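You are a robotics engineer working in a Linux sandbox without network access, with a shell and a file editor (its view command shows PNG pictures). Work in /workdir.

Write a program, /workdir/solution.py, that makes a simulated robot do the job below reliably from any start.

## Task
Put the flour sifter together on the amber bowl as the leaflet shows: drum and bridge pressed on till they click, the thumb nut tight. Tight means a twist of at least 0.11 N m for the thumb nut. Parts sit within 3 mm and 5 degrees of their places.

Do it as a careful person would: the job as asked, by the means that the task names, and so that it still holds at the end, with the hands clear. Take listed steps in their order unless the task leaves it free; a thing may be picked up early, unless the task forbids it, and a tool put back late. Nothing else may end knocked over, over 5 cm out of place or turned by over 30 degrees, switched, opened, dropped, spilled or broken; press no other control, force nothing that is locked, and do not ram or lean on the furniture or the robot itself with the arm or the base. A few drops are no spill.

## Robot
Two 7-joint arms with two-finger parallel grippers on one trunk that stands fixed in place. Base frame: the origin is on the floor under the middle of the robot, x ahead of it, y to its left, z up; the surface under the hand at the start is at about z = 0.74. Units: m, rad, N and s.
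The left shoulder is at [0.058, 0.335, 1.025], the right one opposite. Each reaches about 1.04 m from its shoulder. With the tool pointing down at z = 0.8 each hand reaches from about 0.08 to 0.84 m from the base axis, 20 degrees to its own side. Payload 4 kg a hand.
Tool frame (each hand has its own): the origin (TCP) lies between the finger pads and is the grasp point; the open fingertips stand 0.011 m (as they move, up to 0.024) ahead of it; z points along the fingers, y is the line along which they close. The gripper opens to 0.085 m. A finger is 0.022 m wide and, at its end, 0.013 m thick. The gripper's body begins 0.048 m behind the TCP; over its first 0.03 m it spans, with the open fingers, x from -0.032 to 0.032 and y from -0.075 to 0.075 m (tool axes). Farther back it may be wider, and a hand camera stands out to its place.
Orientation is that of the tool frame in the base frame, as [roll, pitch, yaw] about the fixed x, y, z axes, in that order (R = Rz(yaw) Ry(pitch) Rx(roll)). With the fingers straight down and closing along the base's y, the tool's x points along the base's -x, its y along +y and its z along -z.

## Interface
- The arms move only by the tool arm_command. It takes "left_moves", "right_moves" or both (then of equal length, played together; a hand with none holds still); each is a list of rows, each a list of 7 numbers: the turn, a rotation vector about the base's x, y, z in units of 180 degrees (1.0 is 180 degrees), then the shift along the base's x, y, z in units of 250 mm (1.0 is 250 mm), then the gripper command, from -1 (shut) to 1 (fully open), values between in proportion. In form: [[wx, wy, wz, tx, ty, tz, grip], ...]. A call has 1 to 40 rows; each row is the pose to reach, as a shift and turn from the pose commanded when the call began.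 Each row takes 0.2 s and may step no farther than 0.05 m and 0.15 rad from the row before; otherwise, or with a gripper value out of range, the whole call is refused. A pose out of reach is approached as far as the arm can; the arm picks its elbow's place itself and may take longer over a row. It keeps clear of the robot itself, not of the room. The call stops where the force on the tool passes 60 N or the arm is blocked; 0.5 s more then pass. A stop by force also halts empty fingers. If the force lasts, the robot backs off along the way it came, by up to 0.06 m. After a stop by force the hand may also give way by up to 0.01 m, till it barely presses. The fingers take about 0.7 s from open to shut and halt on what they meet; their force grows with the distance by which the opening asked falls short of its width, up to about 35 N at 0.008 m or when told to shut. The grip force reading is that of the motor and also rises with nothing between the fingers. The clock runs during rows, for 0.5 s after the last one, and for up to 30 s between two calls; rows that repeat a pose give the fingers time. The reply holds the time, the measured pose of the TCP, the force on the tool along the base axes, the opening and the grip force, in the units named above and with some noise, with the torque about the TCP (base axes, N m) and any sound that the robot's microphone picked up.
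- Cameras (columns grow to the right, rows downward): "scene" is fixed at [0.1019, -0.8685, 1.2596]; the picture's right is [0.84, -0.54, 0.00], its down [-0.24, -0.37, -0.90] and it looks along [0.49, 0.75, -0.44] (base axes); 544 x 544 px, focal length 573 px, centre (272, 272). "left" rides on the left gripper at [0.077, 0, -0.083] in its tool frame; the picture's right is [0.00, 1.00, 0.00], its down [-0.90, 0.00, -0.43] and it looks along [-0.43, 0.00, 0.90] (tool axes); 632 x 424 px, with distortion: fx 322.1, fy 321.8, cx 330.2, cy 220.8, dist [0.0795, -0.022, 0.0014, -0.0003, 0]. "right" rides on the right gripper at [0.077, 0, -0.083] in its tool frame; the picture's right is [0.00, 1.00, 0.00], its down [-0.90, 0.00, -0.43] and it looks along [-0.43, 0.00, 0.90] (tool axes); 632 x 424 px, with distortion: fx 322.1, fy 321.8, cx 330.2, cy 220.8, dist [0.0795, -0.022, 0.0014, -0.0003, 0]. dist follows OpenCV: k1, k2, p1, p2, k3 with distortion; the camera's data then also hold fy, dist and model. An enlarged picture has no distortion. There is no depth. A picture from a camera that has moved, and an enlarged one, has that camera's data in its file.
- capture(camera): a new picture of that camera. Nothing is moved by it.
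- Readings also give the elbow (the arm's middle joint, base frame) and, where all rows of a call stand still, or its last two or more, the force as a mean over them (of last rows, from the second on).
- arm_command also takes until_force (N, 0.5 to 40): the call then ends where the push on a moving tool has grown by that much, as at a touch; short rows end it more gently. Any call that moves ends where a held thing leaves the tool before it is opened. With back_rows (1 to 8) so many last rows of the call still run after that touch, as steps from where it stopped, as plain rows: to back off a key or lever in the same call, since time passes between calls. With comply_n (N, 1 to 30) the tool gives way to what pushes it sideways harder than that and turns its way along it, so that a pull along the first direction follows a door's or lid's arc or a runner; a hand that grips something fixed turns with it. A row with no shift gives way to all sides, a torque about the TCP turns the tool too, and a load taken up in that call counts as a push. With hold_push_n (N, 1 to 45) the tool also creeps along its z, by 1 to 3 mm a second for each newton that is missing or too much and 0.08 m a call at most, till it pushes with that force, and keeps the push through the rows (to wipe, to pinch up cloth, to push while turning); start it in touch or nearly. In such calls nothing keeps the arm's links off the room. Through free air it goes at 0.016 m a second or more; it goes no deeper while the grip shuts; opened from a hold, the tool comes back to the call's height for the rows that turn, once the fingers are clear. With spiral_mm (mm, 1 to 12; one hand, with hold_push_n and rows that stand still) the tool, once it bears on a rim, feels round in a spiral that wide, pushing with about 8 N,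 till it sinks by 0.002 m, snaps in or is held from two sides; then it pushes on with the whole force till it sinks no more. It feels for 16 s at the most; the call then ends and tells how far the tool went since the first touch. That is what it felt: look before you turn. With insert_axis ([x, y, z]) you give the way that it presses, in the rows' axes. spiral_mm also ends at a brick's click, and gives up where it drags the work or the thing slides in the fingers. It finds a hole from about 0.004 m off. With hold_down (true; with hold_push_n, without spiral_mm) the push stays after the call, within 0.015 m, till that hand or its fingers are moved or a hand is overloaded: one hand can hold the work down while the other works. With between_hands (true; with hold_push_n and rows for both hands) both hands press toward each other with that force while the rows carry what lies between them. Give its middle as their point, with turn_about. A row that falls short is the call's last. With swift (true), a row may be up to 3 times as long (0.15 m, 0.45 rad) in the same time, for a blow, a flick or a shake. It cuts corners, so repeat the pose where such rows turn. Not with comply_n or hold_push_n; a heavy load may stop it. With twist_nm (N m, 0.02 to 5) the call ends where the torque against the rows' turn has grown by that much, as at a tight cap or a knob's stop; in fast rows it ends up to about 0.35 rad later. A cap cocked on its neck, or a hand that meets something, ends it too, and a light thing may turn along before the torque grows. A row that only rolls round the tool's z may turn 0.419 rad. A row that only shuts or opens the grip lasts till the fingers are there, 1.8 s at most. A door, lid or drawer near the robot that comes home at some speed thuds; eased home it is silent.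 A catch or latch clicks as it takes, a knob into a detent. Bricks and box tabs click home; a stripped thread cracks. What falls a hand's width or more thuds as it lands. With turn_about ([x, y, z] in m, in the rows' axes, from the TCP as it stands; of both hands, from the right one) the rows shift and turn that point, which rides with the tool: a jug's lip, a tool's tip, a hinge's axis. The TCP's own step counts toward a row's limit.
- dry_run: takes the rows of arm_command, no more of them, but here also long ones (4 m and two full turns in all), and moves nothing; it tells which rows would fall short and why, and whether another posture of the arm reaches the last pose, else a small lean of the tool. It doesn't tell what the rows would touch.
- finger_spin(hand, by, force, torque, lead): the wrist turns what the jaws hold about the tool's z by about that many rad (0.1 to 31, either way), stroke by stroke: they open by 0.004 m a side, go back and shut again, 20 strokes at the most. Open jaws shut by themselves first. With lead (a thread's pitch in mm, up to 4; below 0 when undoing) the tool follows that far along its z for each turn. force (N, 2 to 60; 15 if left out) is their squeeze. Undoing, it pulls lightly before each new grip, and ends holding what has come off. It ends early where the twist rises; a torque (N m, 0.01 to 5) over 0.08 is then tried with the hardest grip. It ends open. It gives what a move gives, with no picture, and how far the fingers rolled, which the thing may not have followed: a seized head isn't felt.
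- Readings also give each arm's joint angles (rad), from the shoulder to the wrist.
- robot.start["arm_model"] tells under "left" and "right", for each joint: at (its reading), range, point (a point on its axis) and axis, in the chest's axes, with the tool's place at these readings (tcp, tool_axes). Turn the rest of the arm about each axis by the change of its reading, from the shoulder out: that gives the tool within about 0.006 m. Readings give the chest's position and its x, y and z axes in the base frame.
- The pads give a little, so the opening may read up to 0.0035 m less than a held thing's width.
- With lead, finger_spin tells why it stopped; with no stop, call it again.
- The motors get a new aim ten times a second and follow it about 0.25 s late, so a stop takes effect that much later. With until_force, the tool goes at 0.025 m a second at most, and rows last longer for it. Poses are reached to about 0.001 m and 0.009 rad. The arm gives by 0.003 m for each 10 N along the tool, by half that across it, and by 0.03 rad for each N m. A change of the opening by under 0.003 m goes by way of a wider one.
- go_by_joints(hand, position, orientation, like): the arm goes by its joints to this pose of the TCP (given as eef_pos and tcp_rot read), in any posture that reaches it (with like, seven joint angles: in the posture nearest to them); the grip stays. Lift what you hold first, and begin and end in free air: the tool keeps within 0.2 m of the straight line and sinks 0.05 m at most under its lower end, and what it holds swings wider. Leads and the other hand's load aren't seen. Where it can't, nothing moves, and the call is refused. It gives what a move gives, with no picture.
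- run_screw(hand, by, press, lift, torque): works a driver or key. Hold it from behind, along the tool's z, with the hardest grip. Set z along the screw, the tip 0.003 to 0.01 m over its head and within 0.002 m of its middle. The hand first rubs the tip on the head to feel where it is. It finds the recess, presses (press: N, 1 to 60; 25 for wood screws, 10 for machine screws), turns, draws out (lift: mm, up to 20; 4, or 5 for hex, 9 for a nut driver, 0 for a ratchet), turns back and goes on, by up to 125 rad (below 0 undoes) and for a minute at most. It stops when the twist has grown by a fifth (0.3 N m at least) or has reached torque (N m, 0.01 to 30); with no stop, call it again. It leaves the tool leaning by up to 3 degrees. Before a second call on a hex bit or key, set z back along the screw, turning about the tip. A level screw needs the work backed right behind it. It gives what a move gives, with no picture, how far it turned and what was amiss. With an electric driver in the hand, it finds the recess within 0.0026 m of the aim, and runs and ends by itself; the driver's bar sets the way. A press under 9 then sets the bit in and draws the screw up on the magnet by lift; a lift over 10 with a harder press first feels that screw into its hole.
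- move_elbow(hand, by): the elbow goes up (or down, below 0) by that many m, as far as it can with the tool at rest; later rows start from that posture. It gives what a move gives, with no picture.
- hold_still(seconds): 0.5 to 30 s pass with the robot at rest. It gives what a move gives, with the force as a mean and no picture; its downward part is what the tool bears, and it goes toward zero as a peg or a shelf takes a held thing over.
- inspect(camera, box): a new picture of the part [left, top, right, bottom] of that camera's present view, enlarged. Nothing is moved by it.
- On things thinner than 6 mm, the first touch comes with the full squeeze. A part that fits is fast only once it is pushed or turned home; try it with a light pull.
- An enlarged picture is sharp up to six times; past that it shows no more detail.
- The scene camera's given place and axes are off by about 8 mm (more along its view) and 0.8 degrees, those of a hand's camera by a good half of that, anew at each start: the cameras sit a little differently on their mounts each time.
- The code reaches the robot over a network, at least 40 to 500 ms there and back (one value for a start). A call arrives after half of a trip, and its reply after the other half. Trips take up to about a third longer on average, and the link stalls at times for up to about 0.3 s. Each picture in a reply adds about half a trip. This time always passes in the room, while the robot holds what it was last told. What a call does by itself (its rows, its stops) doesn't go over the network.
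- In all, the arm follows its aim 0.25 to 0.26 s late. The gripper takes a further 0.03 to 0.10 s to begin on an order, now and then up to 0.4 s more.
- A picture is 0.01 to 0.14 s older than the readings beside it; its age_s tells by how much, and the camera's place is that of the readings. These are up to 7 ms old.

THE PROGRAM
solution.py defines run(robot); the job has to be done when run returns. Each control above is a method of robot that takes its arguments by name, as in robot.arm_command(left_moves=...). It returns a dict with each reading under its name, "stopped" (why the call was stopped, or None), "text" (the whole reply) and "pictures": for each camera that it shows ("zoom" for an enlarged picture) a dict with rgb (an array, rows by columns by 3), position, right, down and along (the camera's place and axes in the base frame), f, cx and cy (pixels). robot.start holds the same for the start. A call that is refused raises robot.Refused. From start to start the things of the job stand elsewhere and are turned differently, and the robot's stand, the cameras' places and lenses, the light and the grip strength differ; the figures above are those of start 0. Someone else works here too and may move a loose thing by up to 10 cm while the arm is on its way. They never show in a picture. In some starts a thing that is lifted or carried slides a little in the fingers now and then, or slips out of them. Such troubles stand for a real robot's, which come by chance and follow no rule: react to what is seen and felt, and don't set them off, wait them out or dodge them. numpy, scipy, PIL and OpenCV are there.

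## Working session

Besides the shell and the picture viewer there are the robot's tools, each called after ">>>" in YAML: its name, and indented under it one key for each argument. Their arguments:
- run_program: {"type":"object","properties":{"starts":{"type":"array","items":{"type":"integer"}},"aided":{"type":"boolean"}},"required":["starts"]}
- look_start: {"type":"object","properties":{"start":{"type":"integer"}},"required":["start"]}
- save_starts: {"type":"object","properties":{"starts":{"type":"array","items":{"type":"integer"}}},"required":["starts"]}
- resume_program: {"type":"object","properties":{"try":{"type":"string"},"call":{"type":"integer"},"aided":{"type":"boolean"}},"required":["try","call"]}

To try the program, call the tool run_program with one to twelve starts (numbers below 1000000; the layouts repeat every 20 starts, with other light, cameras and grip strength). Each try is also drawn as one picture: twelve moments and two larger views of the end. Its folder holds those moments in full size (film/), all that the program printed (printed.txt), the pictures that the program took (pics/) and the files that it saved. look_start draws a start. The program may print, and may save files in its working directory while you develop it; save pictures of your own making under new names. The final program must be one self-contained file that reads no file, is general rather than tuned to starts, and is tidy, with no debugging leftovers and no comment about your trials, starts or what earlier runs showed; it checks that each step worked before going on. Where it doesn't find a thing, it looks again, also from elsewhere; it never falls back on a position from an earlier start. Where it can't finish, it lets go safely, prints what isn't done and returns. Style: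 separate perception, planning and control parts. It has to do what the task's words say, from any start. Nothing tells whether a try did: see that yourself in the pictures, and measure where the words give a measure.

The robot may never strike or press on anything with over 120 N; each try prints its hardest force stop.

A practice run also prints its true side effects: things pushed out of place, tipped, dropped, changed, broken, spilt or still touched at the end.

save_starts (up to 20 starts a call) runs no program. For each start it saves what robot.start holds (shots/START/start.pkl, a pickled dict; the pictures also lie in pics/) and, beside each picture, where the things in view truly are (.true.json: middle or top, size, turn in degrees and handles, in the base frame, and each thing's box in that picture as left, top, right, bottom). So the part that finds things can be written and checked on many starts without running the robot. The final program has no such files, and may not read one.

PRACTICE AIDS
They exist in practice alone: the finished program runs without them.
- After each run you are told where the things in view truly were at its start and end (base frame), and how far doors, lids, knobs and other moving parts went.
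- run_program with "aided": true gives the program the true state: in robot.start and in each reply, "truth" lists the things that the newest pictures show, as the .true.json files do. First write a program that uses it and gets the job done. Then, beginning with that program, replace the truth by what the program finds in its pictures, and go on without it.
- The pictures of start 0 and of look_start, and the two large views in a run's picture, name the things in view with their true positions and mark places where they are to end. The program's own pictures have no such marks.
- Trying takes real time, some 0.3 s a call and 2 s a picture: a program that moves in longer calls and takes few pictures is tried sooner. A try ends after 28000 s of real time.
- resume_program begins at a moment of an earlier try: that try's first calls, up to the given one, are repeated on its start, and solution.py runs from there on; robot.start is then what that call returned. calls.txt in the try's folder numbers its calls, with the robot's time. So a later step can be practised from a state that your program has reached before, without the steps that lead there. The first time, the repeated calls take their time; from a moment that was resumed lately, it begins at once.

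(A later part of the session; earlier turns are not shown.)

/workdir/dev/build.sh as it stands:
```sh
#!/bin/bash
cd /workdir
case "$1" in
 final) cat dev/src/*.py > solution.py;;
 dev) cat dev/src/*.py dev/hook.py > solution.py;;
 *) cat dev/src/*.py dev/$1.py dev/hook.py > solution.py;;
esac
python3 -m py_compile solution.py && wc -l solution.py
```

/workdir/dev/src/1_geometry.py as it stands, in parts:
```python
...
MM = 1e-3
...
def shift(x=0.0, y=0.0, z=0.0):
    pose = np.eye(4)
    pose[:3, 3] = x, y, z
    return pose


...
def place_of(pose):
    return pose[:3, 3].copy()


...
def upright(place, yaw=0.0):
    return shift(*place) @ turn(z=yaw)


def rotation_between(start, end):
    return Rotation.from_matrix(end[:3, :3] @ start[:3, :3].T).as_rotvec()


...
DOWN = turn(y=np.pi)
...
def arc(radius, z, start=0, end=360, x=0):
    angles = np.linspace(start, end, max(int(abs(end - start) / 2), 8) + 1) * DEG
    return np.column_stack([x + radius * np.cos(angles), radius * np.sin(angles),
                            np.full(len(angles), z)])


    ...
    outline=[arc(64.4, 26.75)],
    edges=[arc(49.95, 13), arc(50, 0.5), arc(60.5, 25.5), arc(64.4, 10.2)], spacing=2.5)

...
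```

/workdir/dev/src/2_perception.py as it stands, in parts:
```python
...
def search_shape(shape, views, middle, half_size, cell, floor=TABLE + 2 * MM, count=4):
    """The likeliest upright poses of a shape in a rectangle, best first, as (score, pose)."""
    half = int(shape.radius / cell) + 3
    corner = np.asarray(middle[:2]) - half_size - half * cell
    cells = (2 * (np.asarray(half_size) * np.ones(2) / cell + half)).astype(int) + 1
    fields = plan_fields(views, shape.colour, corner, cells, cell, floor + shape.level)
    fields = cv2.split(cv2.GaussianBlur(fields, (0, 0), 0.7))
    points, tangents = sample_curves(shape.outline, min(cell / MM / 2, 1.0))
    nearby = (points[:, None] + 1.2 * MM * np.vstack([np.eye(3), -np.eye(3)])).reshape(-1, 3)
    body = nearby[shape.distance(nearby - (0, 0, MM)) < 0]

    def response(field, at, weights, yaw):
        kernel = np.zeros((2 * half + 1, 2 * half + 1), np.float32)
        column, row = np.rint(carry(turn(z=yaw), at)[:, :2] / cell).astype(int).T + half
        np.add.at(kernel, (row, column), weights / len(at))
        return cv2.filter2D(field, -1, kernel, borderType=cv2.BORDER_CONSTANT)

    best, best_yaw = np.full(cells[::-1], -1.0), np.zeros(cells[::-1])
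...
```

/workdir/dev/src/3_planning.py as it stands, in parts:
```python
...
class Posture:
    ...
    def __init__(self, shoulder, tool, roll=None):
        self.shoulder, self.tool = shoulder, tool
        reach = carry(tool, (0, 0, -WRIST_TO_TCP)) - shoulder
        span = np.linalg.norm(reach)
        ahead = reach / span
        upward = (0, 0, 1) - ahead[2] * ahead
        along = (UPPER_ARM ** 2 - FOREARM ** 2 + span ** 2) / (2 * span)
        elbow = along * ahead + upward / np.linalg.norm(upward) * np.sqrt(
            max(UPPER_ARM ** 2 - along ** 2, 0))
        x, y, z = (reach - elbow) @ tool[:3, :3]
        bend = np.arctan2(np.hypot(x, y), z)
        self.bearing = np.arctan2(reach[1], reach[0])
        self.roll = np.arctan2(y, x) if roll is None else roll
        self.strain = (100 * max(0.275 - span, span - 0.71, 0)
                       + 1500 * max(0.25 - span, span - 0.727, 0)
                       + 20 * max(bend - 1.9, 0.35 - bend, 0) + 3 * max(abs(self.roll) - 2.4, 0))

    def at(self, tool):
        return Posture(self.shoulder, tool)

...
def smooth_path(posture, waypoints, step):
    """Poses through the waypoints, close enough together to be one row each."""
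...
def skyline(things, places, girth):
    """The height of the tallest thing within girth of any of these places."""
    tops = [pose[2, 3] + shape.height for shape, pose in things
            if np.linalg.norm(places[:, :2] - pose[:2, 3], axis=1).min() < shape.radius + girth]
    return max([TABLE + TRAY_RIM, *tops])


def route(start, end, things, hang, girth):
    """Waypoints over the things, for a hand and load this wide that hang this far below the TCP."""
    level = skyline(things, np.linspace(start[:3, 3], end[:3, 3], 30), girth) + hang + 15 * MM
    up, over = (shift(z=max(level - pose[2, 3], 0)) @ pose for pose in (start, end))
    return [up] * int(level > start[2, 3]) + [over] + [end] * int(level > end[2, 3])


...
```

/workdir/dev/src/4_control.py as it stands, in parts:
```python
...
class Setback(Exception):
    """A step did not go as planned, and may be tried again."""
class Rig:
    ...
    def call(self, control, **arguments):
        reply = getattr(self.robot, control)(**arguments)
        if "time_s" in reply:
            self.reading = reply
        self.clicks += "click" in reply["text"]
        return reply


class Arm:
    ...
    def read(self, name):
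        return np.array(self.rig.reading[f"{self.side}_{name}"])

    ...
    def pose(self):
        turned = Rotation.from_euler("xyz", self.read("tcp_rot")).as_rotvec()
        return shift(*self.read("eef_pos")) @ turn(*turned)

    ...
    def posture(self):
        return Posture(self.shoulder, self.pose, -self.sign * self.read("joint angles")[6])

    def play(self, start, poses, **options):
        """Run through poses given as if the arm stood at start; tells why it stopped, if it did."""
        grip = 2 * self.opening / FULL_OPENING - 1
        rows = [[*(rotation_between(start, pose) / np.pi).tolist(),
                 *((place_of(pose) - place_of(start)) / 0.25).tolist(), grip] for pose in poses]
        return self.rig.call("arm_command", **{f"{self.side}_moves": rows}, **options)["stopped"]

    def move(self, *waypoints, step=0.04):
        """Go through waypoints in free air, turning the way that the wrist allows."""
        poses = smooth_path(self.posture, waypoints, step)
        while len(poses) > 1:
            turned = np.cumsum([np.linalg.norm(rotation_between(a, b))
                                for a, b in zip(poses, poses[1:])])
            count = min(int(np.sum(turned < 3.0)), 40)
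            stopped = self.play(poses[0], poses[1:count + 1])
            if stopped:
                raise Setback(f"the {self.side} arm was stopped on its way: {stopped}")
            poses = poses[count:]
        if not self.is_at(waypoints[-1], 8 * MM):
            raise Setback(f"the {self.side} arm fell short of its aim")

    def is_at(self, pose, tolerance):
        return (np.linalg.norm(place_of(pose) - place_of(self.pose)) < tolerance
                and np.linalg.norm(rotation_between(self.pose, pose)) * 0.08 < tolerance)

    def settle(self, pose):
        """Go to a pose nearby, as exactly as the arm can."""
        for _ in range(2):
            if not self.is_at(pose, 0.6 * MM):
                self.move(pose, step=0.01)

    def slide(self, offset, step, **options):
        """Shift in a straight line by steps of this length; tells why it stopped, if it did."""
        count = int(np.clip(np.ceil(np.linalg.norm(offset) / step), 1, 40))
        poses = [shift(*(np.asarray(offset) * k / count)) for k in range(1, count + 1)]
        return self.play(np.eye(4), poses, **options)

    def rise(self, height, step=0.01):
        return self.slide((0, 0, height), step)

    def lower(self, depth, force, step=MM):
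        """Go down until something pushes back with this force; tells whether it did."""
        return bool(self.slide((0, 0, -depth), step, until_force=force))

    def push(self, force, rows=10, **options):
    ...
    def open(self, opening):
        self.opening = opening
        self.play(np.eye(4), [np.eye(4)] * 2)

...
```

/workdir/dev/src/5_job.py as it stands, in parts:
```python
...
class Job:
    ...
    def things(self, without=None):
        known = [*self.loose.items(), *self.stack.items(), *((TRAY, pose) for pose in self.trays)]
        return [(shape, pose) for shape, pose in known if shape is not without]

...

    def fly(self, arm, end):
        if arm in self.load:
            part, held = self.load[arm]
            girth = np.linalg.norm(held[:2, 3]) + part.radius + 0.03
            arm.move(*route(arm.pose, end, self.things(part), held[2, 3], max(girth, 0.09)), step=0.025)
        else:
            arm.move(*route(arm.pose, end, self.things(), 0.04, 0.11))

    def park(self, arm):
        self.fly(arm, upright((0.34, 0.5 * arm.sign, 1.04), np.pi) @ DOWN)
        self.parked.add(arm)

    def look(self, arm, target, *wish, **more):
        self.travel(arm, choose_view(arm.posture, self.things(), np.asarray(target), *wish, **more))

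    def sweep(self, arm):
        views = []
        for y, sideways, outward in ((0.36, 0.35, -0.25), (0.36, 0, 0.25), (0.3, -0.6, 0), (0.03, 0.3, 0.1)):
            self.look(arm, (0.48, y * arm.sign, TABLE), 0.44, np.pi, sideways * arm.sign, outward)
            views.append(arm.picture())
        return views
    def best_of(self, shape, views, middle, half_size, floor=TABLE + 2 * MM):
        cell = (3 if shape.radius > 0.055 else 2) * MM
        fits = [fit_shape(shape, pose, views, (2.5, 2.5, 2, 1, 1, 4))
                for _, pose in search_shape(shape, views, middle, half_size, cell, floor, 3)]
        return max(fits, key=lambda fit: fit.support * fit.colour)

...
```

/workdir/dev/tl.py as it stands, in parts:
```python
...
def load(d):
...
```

```bash
cd /workdir/dev; python3 - <<'E'
s=open('src/1_geometry.py').read()
s=s.replace("edges=[arc(49.95, 13), arc(50, 0.5), arc(60.5, 25.5), arc(64.4, 10.2)]","edges=[arc(49.92, 13), arc(60.5, 25.5), arc(64.4, 10.3)]")
open('src/1_geometry.py','w').write(s)
s=open('src/3_planning.py').read()
s=s.replace('''        self.bearing = np.arctan2(reach[1], reach[0])
''','''        self.bearing = np.arctan2(reach[1], reach[0])
        elbow_ahead = elbow[:2] @ reach[:2] / np.linalg.norm(reach[:2])
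''')
s=s.replace('''                       + 1500 * max(0.25 - span, span - 0.727, 0)
''','''                       + 1500 * max(0.25 - span, span - 0.727, 0) + 15 * max(0.04 - elbow_ahead, 0)
''')
open('src/3_planning.py','w').write(s)
s=open('src/4_control.py').read()
a=s.index('    def move(self'); b=s.index('    def slide(')
s=s[:a]+'''    def move(self, *waypoints, step=0.04):
        """Go through waypoints in free air; tells whether the arm got to the last."""
        poses = smooth_path(self.posture, waypoints, step)
        while len(poses) > 1:
            turned = np.cumsum([np.linalg.norm(rotation_between(a, b))
                                for a, b in zip(poses, poses[1:])])
            count = min(int(np.sum(turned < 3.0)), 40)
            stopped = self.play(poses[0], poses[1:count + 1])
            if stopped:
                raise Setback(f"the {self.side} arm was stopped on its way: {stopped}")
            poses = poses[count:]
            if not self.is_at(poses[0], 8 * MM):
                return False
        return True

    @property
    def tangled(self):
        angles = self.read("joint angles")
        return angles[1] < 0 or abs(angles[[0, 2, 4]]).max() > 2.0

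    def untangle(self, pose):
        """Go to a pose high in free air by the joints, into a posture with room for each."""
        like = [0, 0.5, 0, 1.5, 0, 1.3, float(-self.sign * self.posture.at(pose).roll)]
        self.rig.call("go_by_joints", hand=self.side, position=place_of(pose).tolist(), like=like,
                      orientation=Rotation.from_matrix(pose[:3, :3]).as_euler("xyz").tolist())

    def is_at(self, pose, tolerance):
        return (np.linalg.norm(place_of(pose) - place_of(self.pose)) < tolerance
                and np.linalg.norm(rotation_between(self.pose, pose)) * 0.08 < tolerance)

    def settle(self, pose):
        """Go to a pose nearby, as exactly as the arm can."""
        for _ in range(2):
            if not self.is_at(pose, 0.7 * MM) and not self.move(pose, step=0.01):
                raise Setback(f"the {self.side} arm cannot reach far enough")

'''+s[b:]
s=s.replace('''        reply = getattr(self.robot, control)(**arguments)
''','''        try:
            reply = getattr(self.robot, control)(**arguments)
        except self.robot.Refused as refusal:
            raise Setback(f"{control} was refused: {refusal}") from None
''')
open('src/4_control.py','w').write(s)
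s=open('src/5_job.py').read()
a=s.index('    def fly(self'); b=s.index('    def look(self')
s=s[:a]+'''    def fly(self, arm, end):
        part, hang, girth, step = None, 0.04, 0.11, 0.04
        if arm in self.load:
            part, held = self.load[arm]
            hang, step = held[2, 3], 0.025
            girth = max(np.linalg.norm(held[:2, 3]) + part.radius + 0.03, 0.09)
        if not arm.move(*route(arm.pose, end, self.things(part), hang, girth), step=step):
            level = skyline(self.things(part), end[None, :3, 3], 2.0) + hang + 0.07
            arm.rise(max(level - arm.pose[2, 3], 0), step)
            arm.untangle(shift(z=max(level - end[2, 3], 0)) @ end)
            arm.move(end, step=step)

    def park(self, arm):
        rest = upright((0.42, 0.48 * arm.sign, 1.0), np.pi) @ DOWN
        self.fly(arm, rest)
        if arm.tangled:
            arm.untangle(rest)
        self.parked.add(arm)

'''+s[b:]
s=s.replace("return max(fits, key=lambda fit: fit.support * fit.colour)","return max(fits, key=lambda fit: fit.support * min(fit.colour, 0.35))")
open('src/5_job.py','w').write(s)
E
./build.sh dev
```

```text
1213 solution.py
```

>>> run_program:
  starts: [22]
  aided: true

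```text
start 22: the program ran to its end; ended at 20 s after 11 calls; force stops 0; side effects: none; picture: runs/013_start22/film.png
truly, at the start (base frame, m): amber bowl middle [0.429, -0.078, 0.77], turned 112.0 degrees; sifter collar middle [0.376, 0.181, 0.757], turned -89.0 degrees; mesh disc middle [0.54, 0.2, 0.754], turned 17.0 degrees; sifter paddle middle [0.527, -0.312, 0.79], turned 57.0 degrees; sifter crank middle [0.4, -0.345, 0.762], turned 140.0 degrees; sifter drum middle [0.337, -0.459, 0.775], turned 87.0 degrees; sifter bridge middle [0.536, 0.306, 0.755], turned -176.0 degrees; thumb nut middle [0.602, -0.507, 0.751], turned -96.0 degrees; mesh tray middle [0.454, 0.222, 0.746], turned -89.0 degrees; drum tray middle [0.46, -0.395, 0.746], turned -90.0 degrees; sifter leaflet middle [0.747, -0.04, 0.873], turned -89.0 degrees
truly, at the end (base frame, m): amber bowl middle [0.429, -0.078, 0.77], turned 112.0 degrees; sifter collar middle [0.376, 0.181, 0.757], turned -89.0 degrees; mesh disc middle [0.54, 0.2, 0.754], turned 17.0 degrees; sifter paddle middle [0.527, -0.312, 0.79], turned 57.0 degrees; sifter crank middle [0.4, -0.345, 0.762], turned 140.0 degrees; sifter drum middle [0.337, -0.459, 0.775], turned 87.0 degrees; sifter bridge middle [0.536, 0.306, 0.755], turned -176.0 degrees; thumb nut middle [0.602, -0.507, 0.751], turned -96.0 degrees; drum tray middle [0.46, -0.395, 0.746], turned -90.0 degrees; sifter leaflet middle [0.747, -0.04, 0.873], turned -89.0 degrees; mesh tray middle [0.454, 0.222, 0.746], turned -89.0 degrees
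CRASH ZeroDivisionError('float division by zero')
```

```bash
cd /workdir; tail -32 runs/013_start22/out.txt | cut -c1-200
```

```text
  c1 t5 arm_co r 21  p[ 423.9 -462.6 1001.4] f[0.3, -0.2, 0.3] w85.0 q[-0.6  0.3 -0.3  1.7  0.1  1.2  0.5] 
  c2 t6 arm_co r 2  p[ 419.8 -479.8 1000.4] f[-0.1, -1.5, -0.1] w85.0 q[-0.6  0.3 -0.2  1.7  0.1  1.2  0.3] 
  c3 t11 arm_co l 24  p[ 420.   445.9 1050.6] f[-0.4, -0.1, -0.3] w85.2 q[-0.6  0.2  0.1  1.8 -0.5  1.3  1.1] 
  c4 t13 arm_co l 3  p[ 410.6  473.4 1052.7] f[-0.1, -0.8, 0.1] w85.2 q[-0.7  0.1  0.2  1.9 -0.6  1.2  1. ] 
  c6 t15 arm_co l 5  p[ 519.2  364.6 1077.7] f[0.1, 0.4, 0.6] w85.2 q[ 0.   0.3  0.2  1.4 -0.1  1.4  0.1] 
  c8 t17 arm_co l 8  p[ 416.5  110.6 1015.3] f[-0.1, -0.1, 0.9] w85.2 q[ 1.   0.4 -0.   1.6  0.7  1.4 -1.1] 
  c10 t20 arm_co l 8  p[ 520.3   92.5 1071.9] f[-0.3, 0.0, 0.7] w85.2 q[ 0.3  0.4 -0.1  1.3 -0.1  1.3 -0.4] 
Traceback (most recent call last):
  File "solution.py", line 1208, in run
    try: _run(robot)
         ~~~~^^^^^^^
  File "solution.py", line 1159, in run
    job.survey()
    ~~~~~~~~~~^^
  File "solution.py", line 1013, in survey
    self.calibrate(arm, own)
    ~~~~~~~~~~~~~~^^^^^^^^^^
  File "solution.py", line 993, in calibrate
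    found = [(*search_shape(shape, views, middle, half, 3 * MM, count=1)[0], shape)
               ~~~~~~~~~~~~^^^^^^^^^^^^^^^^^^^^^^^^^^^^^^^^^^^^^^^^^^^^^
  File "solution.py", line 539, in search_shape
    score *= 0.15 + 0.85 * response(fields[2], body, 1.0, yaw)
                           ~~~~~~~~^^^^^^^^^^^^^^^^^^^^^^^^^^^
  File "solution.py", line 531, in response
    np.add.at(kernel, (row, column), weights / len(at))
                                     ~~~~~~~~^~~~~~~~~
ZeroDivisionError: float division by zero
```

```bash
cd /workdir/dev; sed -i 's/shape.distance(nearby - (0, 0, MM)) < 0/shape.distance(nearby - (0, 0, 1.6 * MM)) < 0/' src/2_perception.py; ./build.sh dev
cat > o.sh <<'E'
#!/bin/bash
# o.sh rundir [from-pattern] : short log
f=/workdir/runs/$1/out.txt
sed -n "/${2:-grasp}/,\$p" $f | sed 's/arm_co //;s/ err\[.*//;s/ q\[[^]]*\]//;s/: the force on the tool changed by as much as was asked; the commanded pose now lies on the row.s line, as far along as the tool got/ TOUCH/' | cut -c1-${3:-330}
E
chmod +x o.sh
```

```text
1213 solution.py
```

>>> run_program:
  starts: [22]
  aided: true

```text
start 22: the program ran to its end; ended at 690 s after 232 calls; force stops 0; side effects: sf drum on the floor; sf bridge on the floor; picture: runs/014_start22/film.png
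truly, at the start (base frame, m): amber bowl middle [0.429, -0.078, 0.77], turned 112.0 degrees; sifter collar middle [0.376, 0.181, 0.757], turned -89.0 degrees; mesh disc middle [0.54, 0.2, 0.754], turned 17.0 degrees; sifter paddle middle [0.527, -0.312, 0.79], turned 57.0 degrees; sifter crank middle [0.4, -0.345, 0.762], turned 140.0 degrees; sifter drum middle [0.337, -0.459, 0.775], turned 87.0 degrees; sifter bridge middle [0.536, 0.306, 0.755], turned -176.0 degrees; thumb nut middle [0.602, -0.507, 0.751], turned -96.0 degrees; mesh tray middle [0.454, 0.222, 0.746], turned -89.0 degrees; drum tray middle [0.46, -0.395, 0.746], turned -90.0 degrees; sifter leaflet middle [0.747, -0.04, 0.873], turned -89.0 degrees
truly, at the end (base frame, m): amber bowl middle [0.423, -0.076, 0.77], turned 105.0 degrees; sifter collar middle [0.422, -0.076, 0.803], turned -94.0 degrees; mesh disc middle [0.421, -0.075, 0.813], turned 12.0 degrees; sifter paddle middle [0.42, -0.074, 0.853], turned 67.0 degrees; sifter crank middle [0.428, -0.048, 0.895], turned 72.0 degrees; sifter drum middle [-0.384, 0.605, 0.049], turned -159.0 degrees; sifter bridge middle [0.818, 1.033, 0.011], turned 94.0 degrees; thumb nut middle [0.42, -0.072, 0.895], turned -120.0 degrees; drum tray middle [0.46, -0.395, 0.746], turned -90.0 degrees; mesh tray middle [0.454, 0.222, 0.746], turned -89.0 degrees
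```

```bash
cd /workdir; dev/o.sh 014_start22 'grasp drum' 420 | head -75
```

```text
>> grasp drum right 0.4184777019427061 [-50.4  -29.1   63.93  -0.     0.   120.  ]
  c96 t211 l 17  p[ 419.3  479.8 1000.3] f[-0.9, -0.2, -0.5] w29.5 
  c97 t213 r 9  p[ 285.8 -523.8  864.2] f[-0.1, 0.6, -0.2] w85.0 
  c98 t215 r 2  p[ 285.5 -523.3  864.3] f[0.2, -0.3, -0.2] w22.8 
    fit#52 drum v[35] at[ 355.7 -459.6  744.5] yaw87.0 tilt0.1 d[-1.6  0.8  0.8  0.4  1.   0.3] sup0.92 col0.87
  c100 t217 r 7  p[ 382.4 -511.6  862.4] f[0.3, 0.3, -0.4] w22.8 
    fit#53 drum v[36] at[ 355.9 -459.5  744.2] yaw86.9 tilt0.1 d[ 0.2  0.1 -0.3  0.  -0.  -0.1] sup0.89 col0.91
    fit#54 drum v[35, 36] at[ 355.8 -459.4  744.2] yaw87.0 tilt0.2 d[-0.1  0.1 -0.   0.1  0.   0.1] sup0.91 col0.89
  c102 t220 r 2  p[ 382.1 -511.3  862.2] f[0.2, 0.6, 0.4] w22.8 
  c103 t224 r 19 {'until_force': 4} p[ 381.6 -511.4  807.2] f[-0.7, -0.6, -0.5] w22.8 
  c104 t225 r 2  p[ 381.6 -511.5  808.8] f[-0.8, -0.4, -0.6] w22.8 
  c105 t226 r 2  p[ 382.7 -511.   808.2] f[-0.4, 0.4, -0.1] w22.8 
  c106 t228 r 2  p[ 383.5 -511.6  808.2] f[-0.2, 0.5, -0.8] w4.4 
    fit#55 drum v[37] at[ 356.5 -459.9  745.1] yaw86.5 tilt0.3 d[ 1.  -0.6  0.6 -0.   0.4 -0.6] sup0.92 col0.93
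>> in hand [ 0.61  1.   -0.61  0.16 -0.32  0.57]
  c108 t230 r 4  p[ 383.7 -510.6  828.1] f[-0.3, 0.4, -0.7] w4.4 
  c109 t236 r 27  p[478.  -46.  902.9] f[0.8, 0.6, -1.0] w4.4 
    fit#56 drum v[38] at[426.3 -71.4 838. ] yaw179.9 tilt4.6 d[-1.4  4.8 -1.   3.7  2.  -0. ] sup0.96 col0.88
>> in hand [ 4.84  1.18  1.06 -0.14  4.25  0.07]
    fit#57 collar v[38] at[428.5 -77.  790.2] yaw-0.0 tilt0.0 d[ 0.4 -0.2 -0.   0.   0.   0. ] sup0.95 col0.71
  c111 t238 r 3  p[478.8 -47.6 889.2] f[-0.8, -0.7, -1.3] w4.4 
  c112 t239 r 2  p[479.5 -46.9 889.2] f[0.1, -0.7, -0.7] w4.4 
  c113 t242 r 20 {'until_force': 3} p[479.4 -47.2 878. ] f[-0.5, -0.6, -0.4] w4.4 | stopped in row 12 (right hand) TOUCH
>> seated drum [-0.05 -0.88  8.19 -0.17  0.3   0.09]
  c114 t244 r 10 {'hold_push_n': 10} p[480.8 -47.1 873.1] f[0.7, -2.7, 7.8] w4.8 
  c115 t247 r 10 {'hold_push_n': 16} p[481.4 -45.9 871.5] f[0.5, -1.4, 15.2] w5.0 
  c116 t250 r 10 {'hold_push_n': 22} p[481.  -45.4 869.9] f[-2.5, -2.3, 20.7] w4.5 | heard: snap
  c117 t252 r 10 {'hold_push_n': 28} p[480.5 -45.8 863.9] f[-2.8, -2.7, 23.9] w4.5 
  c118 t255 r 10 {'hold_push_n': 35} p[480.4 -45.4 849. ] f[-3.6, -4.0, 29.4] w4.5 
  c119 t256 r 5 {'hold_push_n': 2} p[479.7 -46.6 849.3] f[-1.6, -0.6, 2.1] w3.9 
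  c120 t258 r 2  p[479.7 -46.6 848.4] f[-0.2, 0.3, -0.1] w23.1 
  c121 t260 r 5  p[479.8 -46.7 898.6] f[0.6, 0.6, -0.6] w23.1 
  c122 t262 r 6  p[417.  -77.7 992.8] f[0.0, -1.0, -0.2] w23.1 
  c124 t264 r 7  p[ 482.7 -173.6  954.8] f[0.9, -0.3, -0.3] w23.1 
    fit#58 drum v[39, 40] at[429.5 -74.5 806.8] yaw-179.6 tilt0.1 d[1.  2.5 0.6 0.1 0.1 0.4] sup0.96 col0.94
>> checked drum [0.98 2.46 0.61 0.08 0.05 0.37]
>> grasp paddle right 0.18133730477577575 [   0.      0.     71.83   -0.     -0.   -135.  ]
  c126 t268 r 10  p[ 553.8 -419.2  897.7] f[0.7, -0.1, 0.5] w23.1 
  c127 t269 r 2  p[ 553.9 -419.2  897.9] f[0.2, -0.1, -0.4] w28.1 
    fit#59 paddle v[41] at[ 526.6 -310.8  742.2] yaw56.7 tilt0.2 d[-0.9  1.1 -0.9  0.7 -0.1  0. ] sup0.90 col0.32
  c129 t272 r 9  p[ 526.4 -310.5  888.2] f[1.0, -0.4, -0.2] w28.1 
    fit#60 paddle v[42] at[ 527.3 -311.8  742.1] yaw56.7 tilt0.2 d[ 0.6 -1.  -0.1 -0.1 -0.1  0.1] sup0.91 col0.62
    fit#61 paddle v[41, 42] at[ 527.  -311.3  743.5] yaw56.7 tilt0.3 d[-0.3  0.5  1.4  0.1  0.1 -0. ] sup0.88 col0.50
  c131 t274 r 2  p[ 526.7 -311.8  888.3] f[-0.1, -1.0, -0.1] w28.1 
  c132 t280 r 25 {'until_force': 4} p[ 526.8 -311.8  814.3] f[0.0, 0.7, 0.6] w28.1 
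  c133 t281 r 2  p[ 526.7 -311.5  815.8] f[-0.1, 0.0, 0.8] w28.1 
  c134 t283 r 2  p[ 526.8 -311.5  815.9] f[-0.3, -0.1, 0.2] w9.5 
    fit#62 paddle v[43] at[ 526.9 -311.9  743. ] yaw56.8 tilt0.2 d[-0.2 -1.  -0.6 -0.2 -0.1 -0. ] sup0.86 col0.73
>> in hand [-0.91 -0.35  0.56 -0.06 -0.23  0.04]
  c136 t284 r 4  p[ 527.3 -311.7  836.3] f[-0.7, 0.6, -0.1] w9.5 
  c137 t289 r 18  p[428.8 -76.  958. ] f[-0.3, -0.3, 0.2] w9.5 
    fit#63 paddle v[44] at[428.7 -75.2 886. ] yaw90.3 tilt0.4 d[ 0.2 -0.5  0.2 -0.  -0.1 -0. ] sup0.97 col0.92
>> in hand [-0.5  -0.27 -0.21 -0.08 -0.12  0.04]
    fit#64 mesh disc v[44] at[430.5 -74.7 803.2] yaw-0.0 tilt0.0 d[ 1.9  2.4 -0.   0.   0.   0. ] sup0.66 col0.63
  c139 t291 r 3  p[430.4 -75.1 944.9] f[0.8, -0.5, 0.3] w9.5 
  c140 t299 r 40 {'until_force': 3} p[430.3 -75.6 879.1] f[-0.2, 0.6, 0.6] w9.5 | stopped in row 40 (right hand) TOUCH
>> seated paddle [-0.05 -0.61  0.48  0.08 -0.08 -0.21]
  c141 t300 r 2  p[430.3 -75.6 879. ] f[0.6, -0.3, -0.1] w28.1 
  c142 t302 r 5  p[429.9 -75.1 928.7] f[-0.4, 0.1, 0.2] w28.1 
  c143 t304 r 5  p[ 425.3  -53.  1009. ] f[-0.1, 0.3, -0.4] w28.1 
  c145 t307 r 7  p[ 497.5 -155.5  974. ] f[0.1, -0.3, 0.0] w28.1 
    fit#65 paddle v[45, 46] at[430.9 -75.5 807. ] yaw90.4 tilt0.1 d[ 0.3 -0.9  0.8 -0.1 -0.1 -0. ] sup0.83 col0.63
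>> checked paddle [ 0.35 -0.87  0.76 -0.06 -0.13 -0.01]
>> grasp bridge left 1.027883672891984 [  0.    -0.    31.53   0.     0.   180.  ]
  c147 t314 r 23  p[ 419.8 -479.6 1001. ] f[-0.3, -0.2, -0.7] w28.1 
  c148 t316 l 8  p[487.1 251.1 858. ] f[0.3, -1.0, 0.6] w29.5 
  c149 t317 l 2  p[487.  251.1 858.2] f[0.1, -0.5, -0.8] w45.6 
    fit#66 bridge v[47] at[535.3 306.3 743. ] yaw4.1 tilt0.3 d[-0.3  1.4 -2.1  1.   0.2 -0.1] sup0.94 col0.72
  c151 t320 l 8  p[534.7 306.8 819. ] f[-0.1, 0.5, 0.3] w45.6 
    fit#67 bridge v[48] at[534.9 306.  742.8] yaw4.2 tilt0.3 d[-0.4 -0.3 -0.2  0.4  0.3  0.1] sup0.96 col0.57
    fit#68 bridge v[47, 48] at[535.2 306.1 743.4] yaw4.1 tilt0.1 d[ 0.3  0.1  0.7 -0.2 -0.2 -0.1] sup0.93 col0.63
  c153 t322 l 2  p[535.4 306.1 819.4] f[-0.4, 0.7, -0.6] w45.6 
  c154 t326 l 15 {'until_force': 4} p[535.9 306.5 773.8] f[0.2, -1.4, 0.3] w45.6 
  c155 t327 l 2  p[534.3 306.  775.2] f[1.0, 0.6, -0.9] w45.6 
  c156 t328 l 2  p[535.9 306.5 775.5] f[0.1, 0.4, -0.2] w45.6 
```

View /workdir/runs/014_start22/film.png

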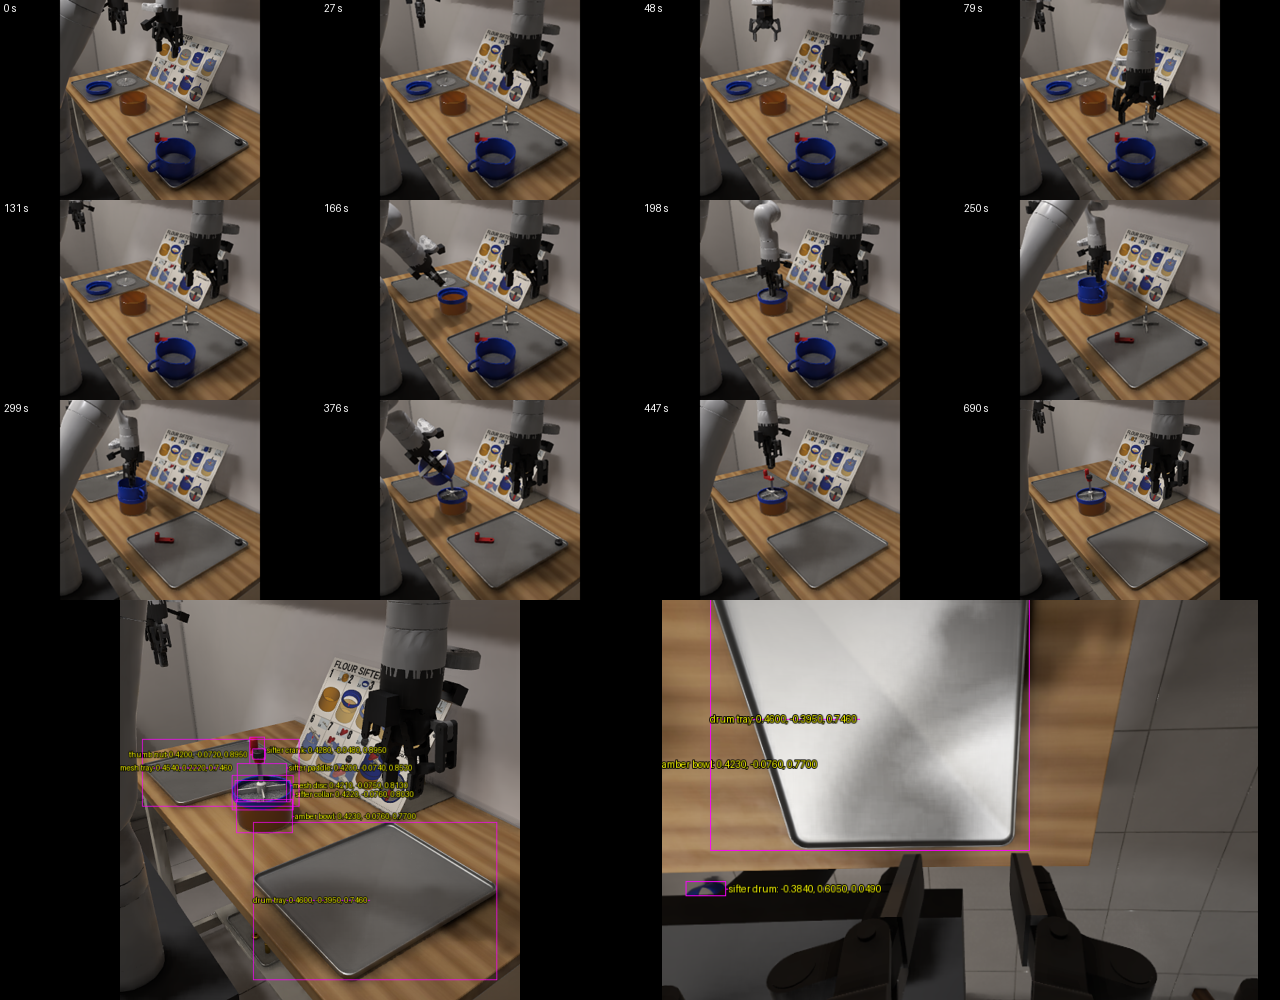

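```bash
cd /workdir; dev/o.sh 014_start22 'c157 ' 620 | grep -v ' [lr] 2  p'
```

```text
    fit#69 bridge v[49] at[534.3 306.5 743. ] yaw4.1 tilt0.7 d[-0.5  0.5 -0.1  0.1  0.8 -0.1] sup0.88 col0.53
>> in hand [-0.42 -0.57  0.14  0.15 -0.74  0.1 ]
  c159 t331 l 4  p[535.6 306.3 796. ] f[0.2, 0.0, -0.3] w27.9 
  c160 t337 l 24  p[430.9 -73.4 947.2] f[-0.4, 0.3, -0.2] w27.9 
    fit#70 bridge v[50] at[430.5 -73.3 915.5] yaw0.5 tilt0.2 d[ 0.3  0.6  0.3 -0.   0.  -0. ] sup0.92 col0.59
>> in hand [ 0.32 -0.57 -0.35 -0.05 -0.03  0.03]
    fit#71 drum v[50] at[429.3 -75.  806.2] yaw-179.7 tilt0.0 d[-0.2 -0.5  0.   0.   0.  -0.1] sup0.90 col0.65
  c162 t339 l 3  p[429.  -74.8 932.7] f[-0.2, 0.3, -0.3] w27.9 
  c164 t349 l 40 {'until_force': 3} p[429.6 -74.9 885.7] f[-1.3, 0.3, -1.1] w27.9 | heard: snap / stopped in row 40 (left hand) TOUCH
>> seated bridge [-0.38 -0.4  -1.08 -0.17  0.17  0.06]
  c165 t351 l 10 {'hold_push_n': 10} p[429.6 -75.  885.6] f[-3.1, 3.0, 10.6] w27.9 
  c166 t354 l 10 {'hold_push_n': 16} p[429.8 -75.1 885.5] f[-3.9, 3.1, 16.1] w27.9 
  c167 t357 l 10 {'hold_push_n': 22} p[431.3 -75.3 878.4] f[-3.5, 4.6, 18.7] w27.9 
  c168 t359 l 10 {'hold_push_n': 28} p[432.8 -76.6 849.6] f[1.3, 1.2, 11.9] w29.7 
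  c169 t362 l 10 {'hold_push_n': 35} p[433.1 -76.9 849.2] f[-3.1, 6.2, 34.3] w30.3 
  c170 t364 l 5 {'hold_push_n': 2} p[431.4 -75.3 850. ] f[0.9, -0.5, 2.8] w29.4 | heard: pop
  c172 t371 l 5  p[430.4 -74.2 898.2] f[-0.9, 0.0, -1.1] w39.2 
  c173 t373 l 7  p[421.8 -41.6 995.5] f[0.0, -0.4, -0.7] w39.2 
  c175 t375 l 7  p[ 347.7 -109.5  969.1] f[0.8, 0.4, -2.2] w39.2 
    fit#72 bridge v[51, 52] at[424.9 -75.2 856.1] yaw4.7 tilt1.3 d[-4.5 -0.2  1.3  1.1 -0.7  4.4] sup0.23 col0.69
>> checked bridge [-4.45 -0.22  1.34  1.12 -0.72  4.42]
>> grasp crank right 3.012615124247387 [50.  -0.  37.7  0.   0.  15. ]
  c177 t382 l 16  p[ 419.8  482.1 1000.6] f[-0.2, 0.7, -0.7] w39.9 
  c178 t385 r 8  p[ 358.5 -277.3  846. ] f[0.5, -0.2, 0.9] w28.1 
    fit#73 crank v[53] at[ 419.4 -359.6  744.6] yaw140.1 tilt1.8 d[ 0.3  1.7  1.3  1.4 -0.3  0.2] sup0.98 col0.77
  c181 t389 r 7  p[ 381.5 -328.5  836.5] f[0.0, 0.2, -0.4] w35.8 
    fit#74 crank v[54] at[ 419.1 -360.6  744.6] yaw140.3 tilt0.9 d[-0.3 -1.   0.  -1.4  1.2  0.3] sup0.98 col0.59
    fit#75 crank v[53, 54] at[ 419.2 -360.7  743.1] yaw140.3 tilt0.5 d[ 0.1 -0.1 -1.5 -0.8 -0.6  0. ] sup0.88 col0.67
  c185 t397 r 19 {'until_force': 4} p[ 380.2 -329.   780.7] f[-1.4, 0.1, 0.1] w35.8 
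    fit#76 crank v[55] at[ 418.2 -360.8  742.6] yaw140.7 tilt3.4 d[-0.9 -0.3 -0.6 -2.   2.9  0.3] sup0.97 col0.90
>> in hand [-0.68  0.67  0.61 -2.99 -1.79 -0.26]
  c188 t400 r 4  p[ 380.1 -329.1  800.5] f[0.5, 0.2, 0.8] w17.2 
  c189 t405 r 21  p[430.6 -25.7 953.2] f[-0.9, 0.0, 0.2] w17.2 
    fit#77 crank v[56] at[432.1 -74.8 917. ] yaw91.1 tilt2.0 d[-0.2 -0.1  1.2 -0.2  2.   0.3] sup0.97 col0.56
>> in hand [-0.01  0.2  -1.24 -1.96 -0.39 -0.29]
    fit#78 paddle v[56] at[431.4 -71.8 806.2] yaw90.6 tilt0.0 d[0.6 3.8 0.  0.  0.  0.3] sup0.74 col0.48
  c191 t407 r 3  p[430.2 -21.2 938.1] f[-0.5, -0.2, -0.8] w17.2 
  c193 t413 r 24 {'until_force': 3} p[430.3 -21.4 914.1] f[0.7, 0.0, 0.5] w17.2 | stopped in row 24 (right hand) TOUCH
>> seated crank [-0.55 -0.15 -0.52 -0.42  0.   -0.5 ]
  c195 t416 r 5  p[430.1 -21.7 963.8] f[0.4, -0.9, 0.6] w36.4 
  c196 t418 r 9  p[399.1  43.9 988.4] f[-0.9, -0.3, 0.6] w36.4 
  c198 t421 r 7  p[ 453.4  -46.2 1022.4] f[-1.1, -0.5, 0.8] w36.4 
    fit#79 crank v[57, 58] at[429.9 -72.2 878.4] yaw90.8 tilt7.8 d[-1.5 -0.4  1.2 -7.8  0.1  0.1] sup0.94 col0.71
>> checked crank [-1.54 -0.44  1.2  -7.83  0.08  0.14]
>> grasp thumb nut right 10.641976081647247 [  0.    -0.    32.57   0.     0.   180.  ]
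  c200 t428 r 19  p[ 542.5 -553.2  850.3] f[-0.8, -0.2, 0.2] w36.4 
    fit#80 thumb nut v[59] at[ 602.  -506.3  744.3] yaw-0.0 tilt0.2 d[-0.7  0.   0.3  0.4 -0.6 -0. ] sup0.76 col0.89
  c203 t432 r 6  p[ 601.5 -506.1  813.2] f[-0.2, 0.4, -0.7] w37.9 
    fit#81 thumb nut v[60] at[ 601.8 -506.6  744.3] yaw-0.0 tilt0.1 d[-0.2 -0.3 -0.  -0.2  0.2  0. ] sup0.72 col0.88
    fit#82 thumb nut v[59, 60] at[ 602.  -506.5  744.7] yaw-0.0 tilt0.2 d[ 0.2  0.   0.3 -0.1 -0.1  0. ] sup0.74 col0.87
  c205 t436 r 12 {'until_force': 4} p[ 601.6 -505.8  777.2] f[-0.8, 0.1, 0.7] w37.9 
    fit#83 thumb nut v[61] at[ 602.3 -506.9  744.8] yaw0.1 tilt0.9 d[ 0.3 -0.6 -0.1 -0.9 -0.  -0. ] sup0.73 col0.68
>> in hand [ 0.32  0.56  0.12 -0.9   0.    0.04]
  c209 t440 r 4  p[ 601.9 -507.   798. ] f[-0.2, -0.1, 0.1] w25.7 
  c210 t446 r 28  p[429.6 -72.4 963.7] f[-0.1, -0.1, -0.8] w25.7 
    fit#84 thumb nut v[62] at[430.  -72.5 930.9] yaw0.2 tilt0.8 d[ 0.3 -0.6 -0.1 -0.8  0.   0. ] sup0.76 col0.79
>> in hand [ 0.32  0.56  0.09 -0.79 -0.05 -0.05]
    fit#85 crank v[62] at[429.1 -71.1 877.2] yaw86.9 tilt0.0 d[-0.7  1.1  0.   0.   0.  -3.8] sup0.65 col0.41
  c212 t449 r 3  p[429.4 -72.1 951. ] f[-0.1, 0.3, 0.5] w25.7 
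  c213 t454 r 21 {'until_force': 3} p[429.2 -72.1 927.2] f[-1.0, -0.1, 0.9] w25.7 | stopped in row 21 (right hand) TOUCH
>> seated thumb nut [ 0.12 -0.46 -2.75 -0.06 -0.   -0.  ]
  c215 t461 l 26  p[434.5  32.8 909.2] f[0.0, 0.8, 0.3] w36.2 
  c216 t465 l 14 {'until_force': 4} p[433.   -4.9 903.4] f[-0.2, 0.1, -0.3] w36.2 
  c218 t532 finger r  {'hand': 'right', 'by': 25, 'force': 15, 'torque': 0.16, 'lead': 1.0} p[427.3 -72.9 925.5] f[-0.2, -0.2, 0.2] w38.9 | fingers rolled: 15.708 / strokes: 6
  c219 t592 finger r  {'hand': 'right', 'by': 25, 'force': 15, 'torque': 0.16, 'lead': 1.0} p[425.9 -71.9 923.6] f[-0.1, -0.2, 0.1] w39.5 | fingers rolled: 12.566 / strokes: 5
  c220 t657 finger r  {'hand': 'right', 'by': 25, 'force': 15, 'torque': 0.16, 'lead': 1.0} p[424.3 -72.4 921.6] f[-0.8, -0.7, -0.2] w38.5 | fingers rolled: 10.21 / strokes: 6 / stopped: the twist at the wrist rose to the torque asked for
  c221 t669 finger r  {'hand': 'right', 'by': 25, 'force': 15, 'torque': 0.16, 'lead': 1.0} p[423.8 -72.4 921.9] f[-0.6, 0.0, -0.2] w39.1 | fingers rolled: 0.157 / strokes: 2 / stopped: the twist at the wrist rose to the torque asked for
  c223 t672 l 3  p[436.7  71.9 914.5] f[0.9, 0.2, 0.3] w36.1 
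  c225 t675 r 5  p[423.6 -72.8 972.7] f[-0.6, 0.1, -0.2] w37.6 
  c226 t681 l 25  p[420.6 480.4 999.2] f[0.2, 0.7, 0.4] w36.1 
  c227 t682 r 6  p[357.1 -30.7 997.9] f[-0.4, 0.1, 0.2] w37.6 
  c229 t685 r 7  p[ 411.5 -110.9 1018.7] f[-0.6, 0.1, 0.6] w37.6 
    fit#86 thumb nut v[63, 64] at[429.7 -71.7 889.2] yaw0.0 tilt1.6 d[ 0.6 -0.5  2.   0.4  1.6  0. ] sup0.21 col0.51
>> checked thumb nut [ 0.6  -0.55  1.97  0.44  1.59  0.  ]
  c232 t690 r 11  p[ 419.9 -480.9  999.9] f[-0.3, -0.3, -0.7] w37.6 
```

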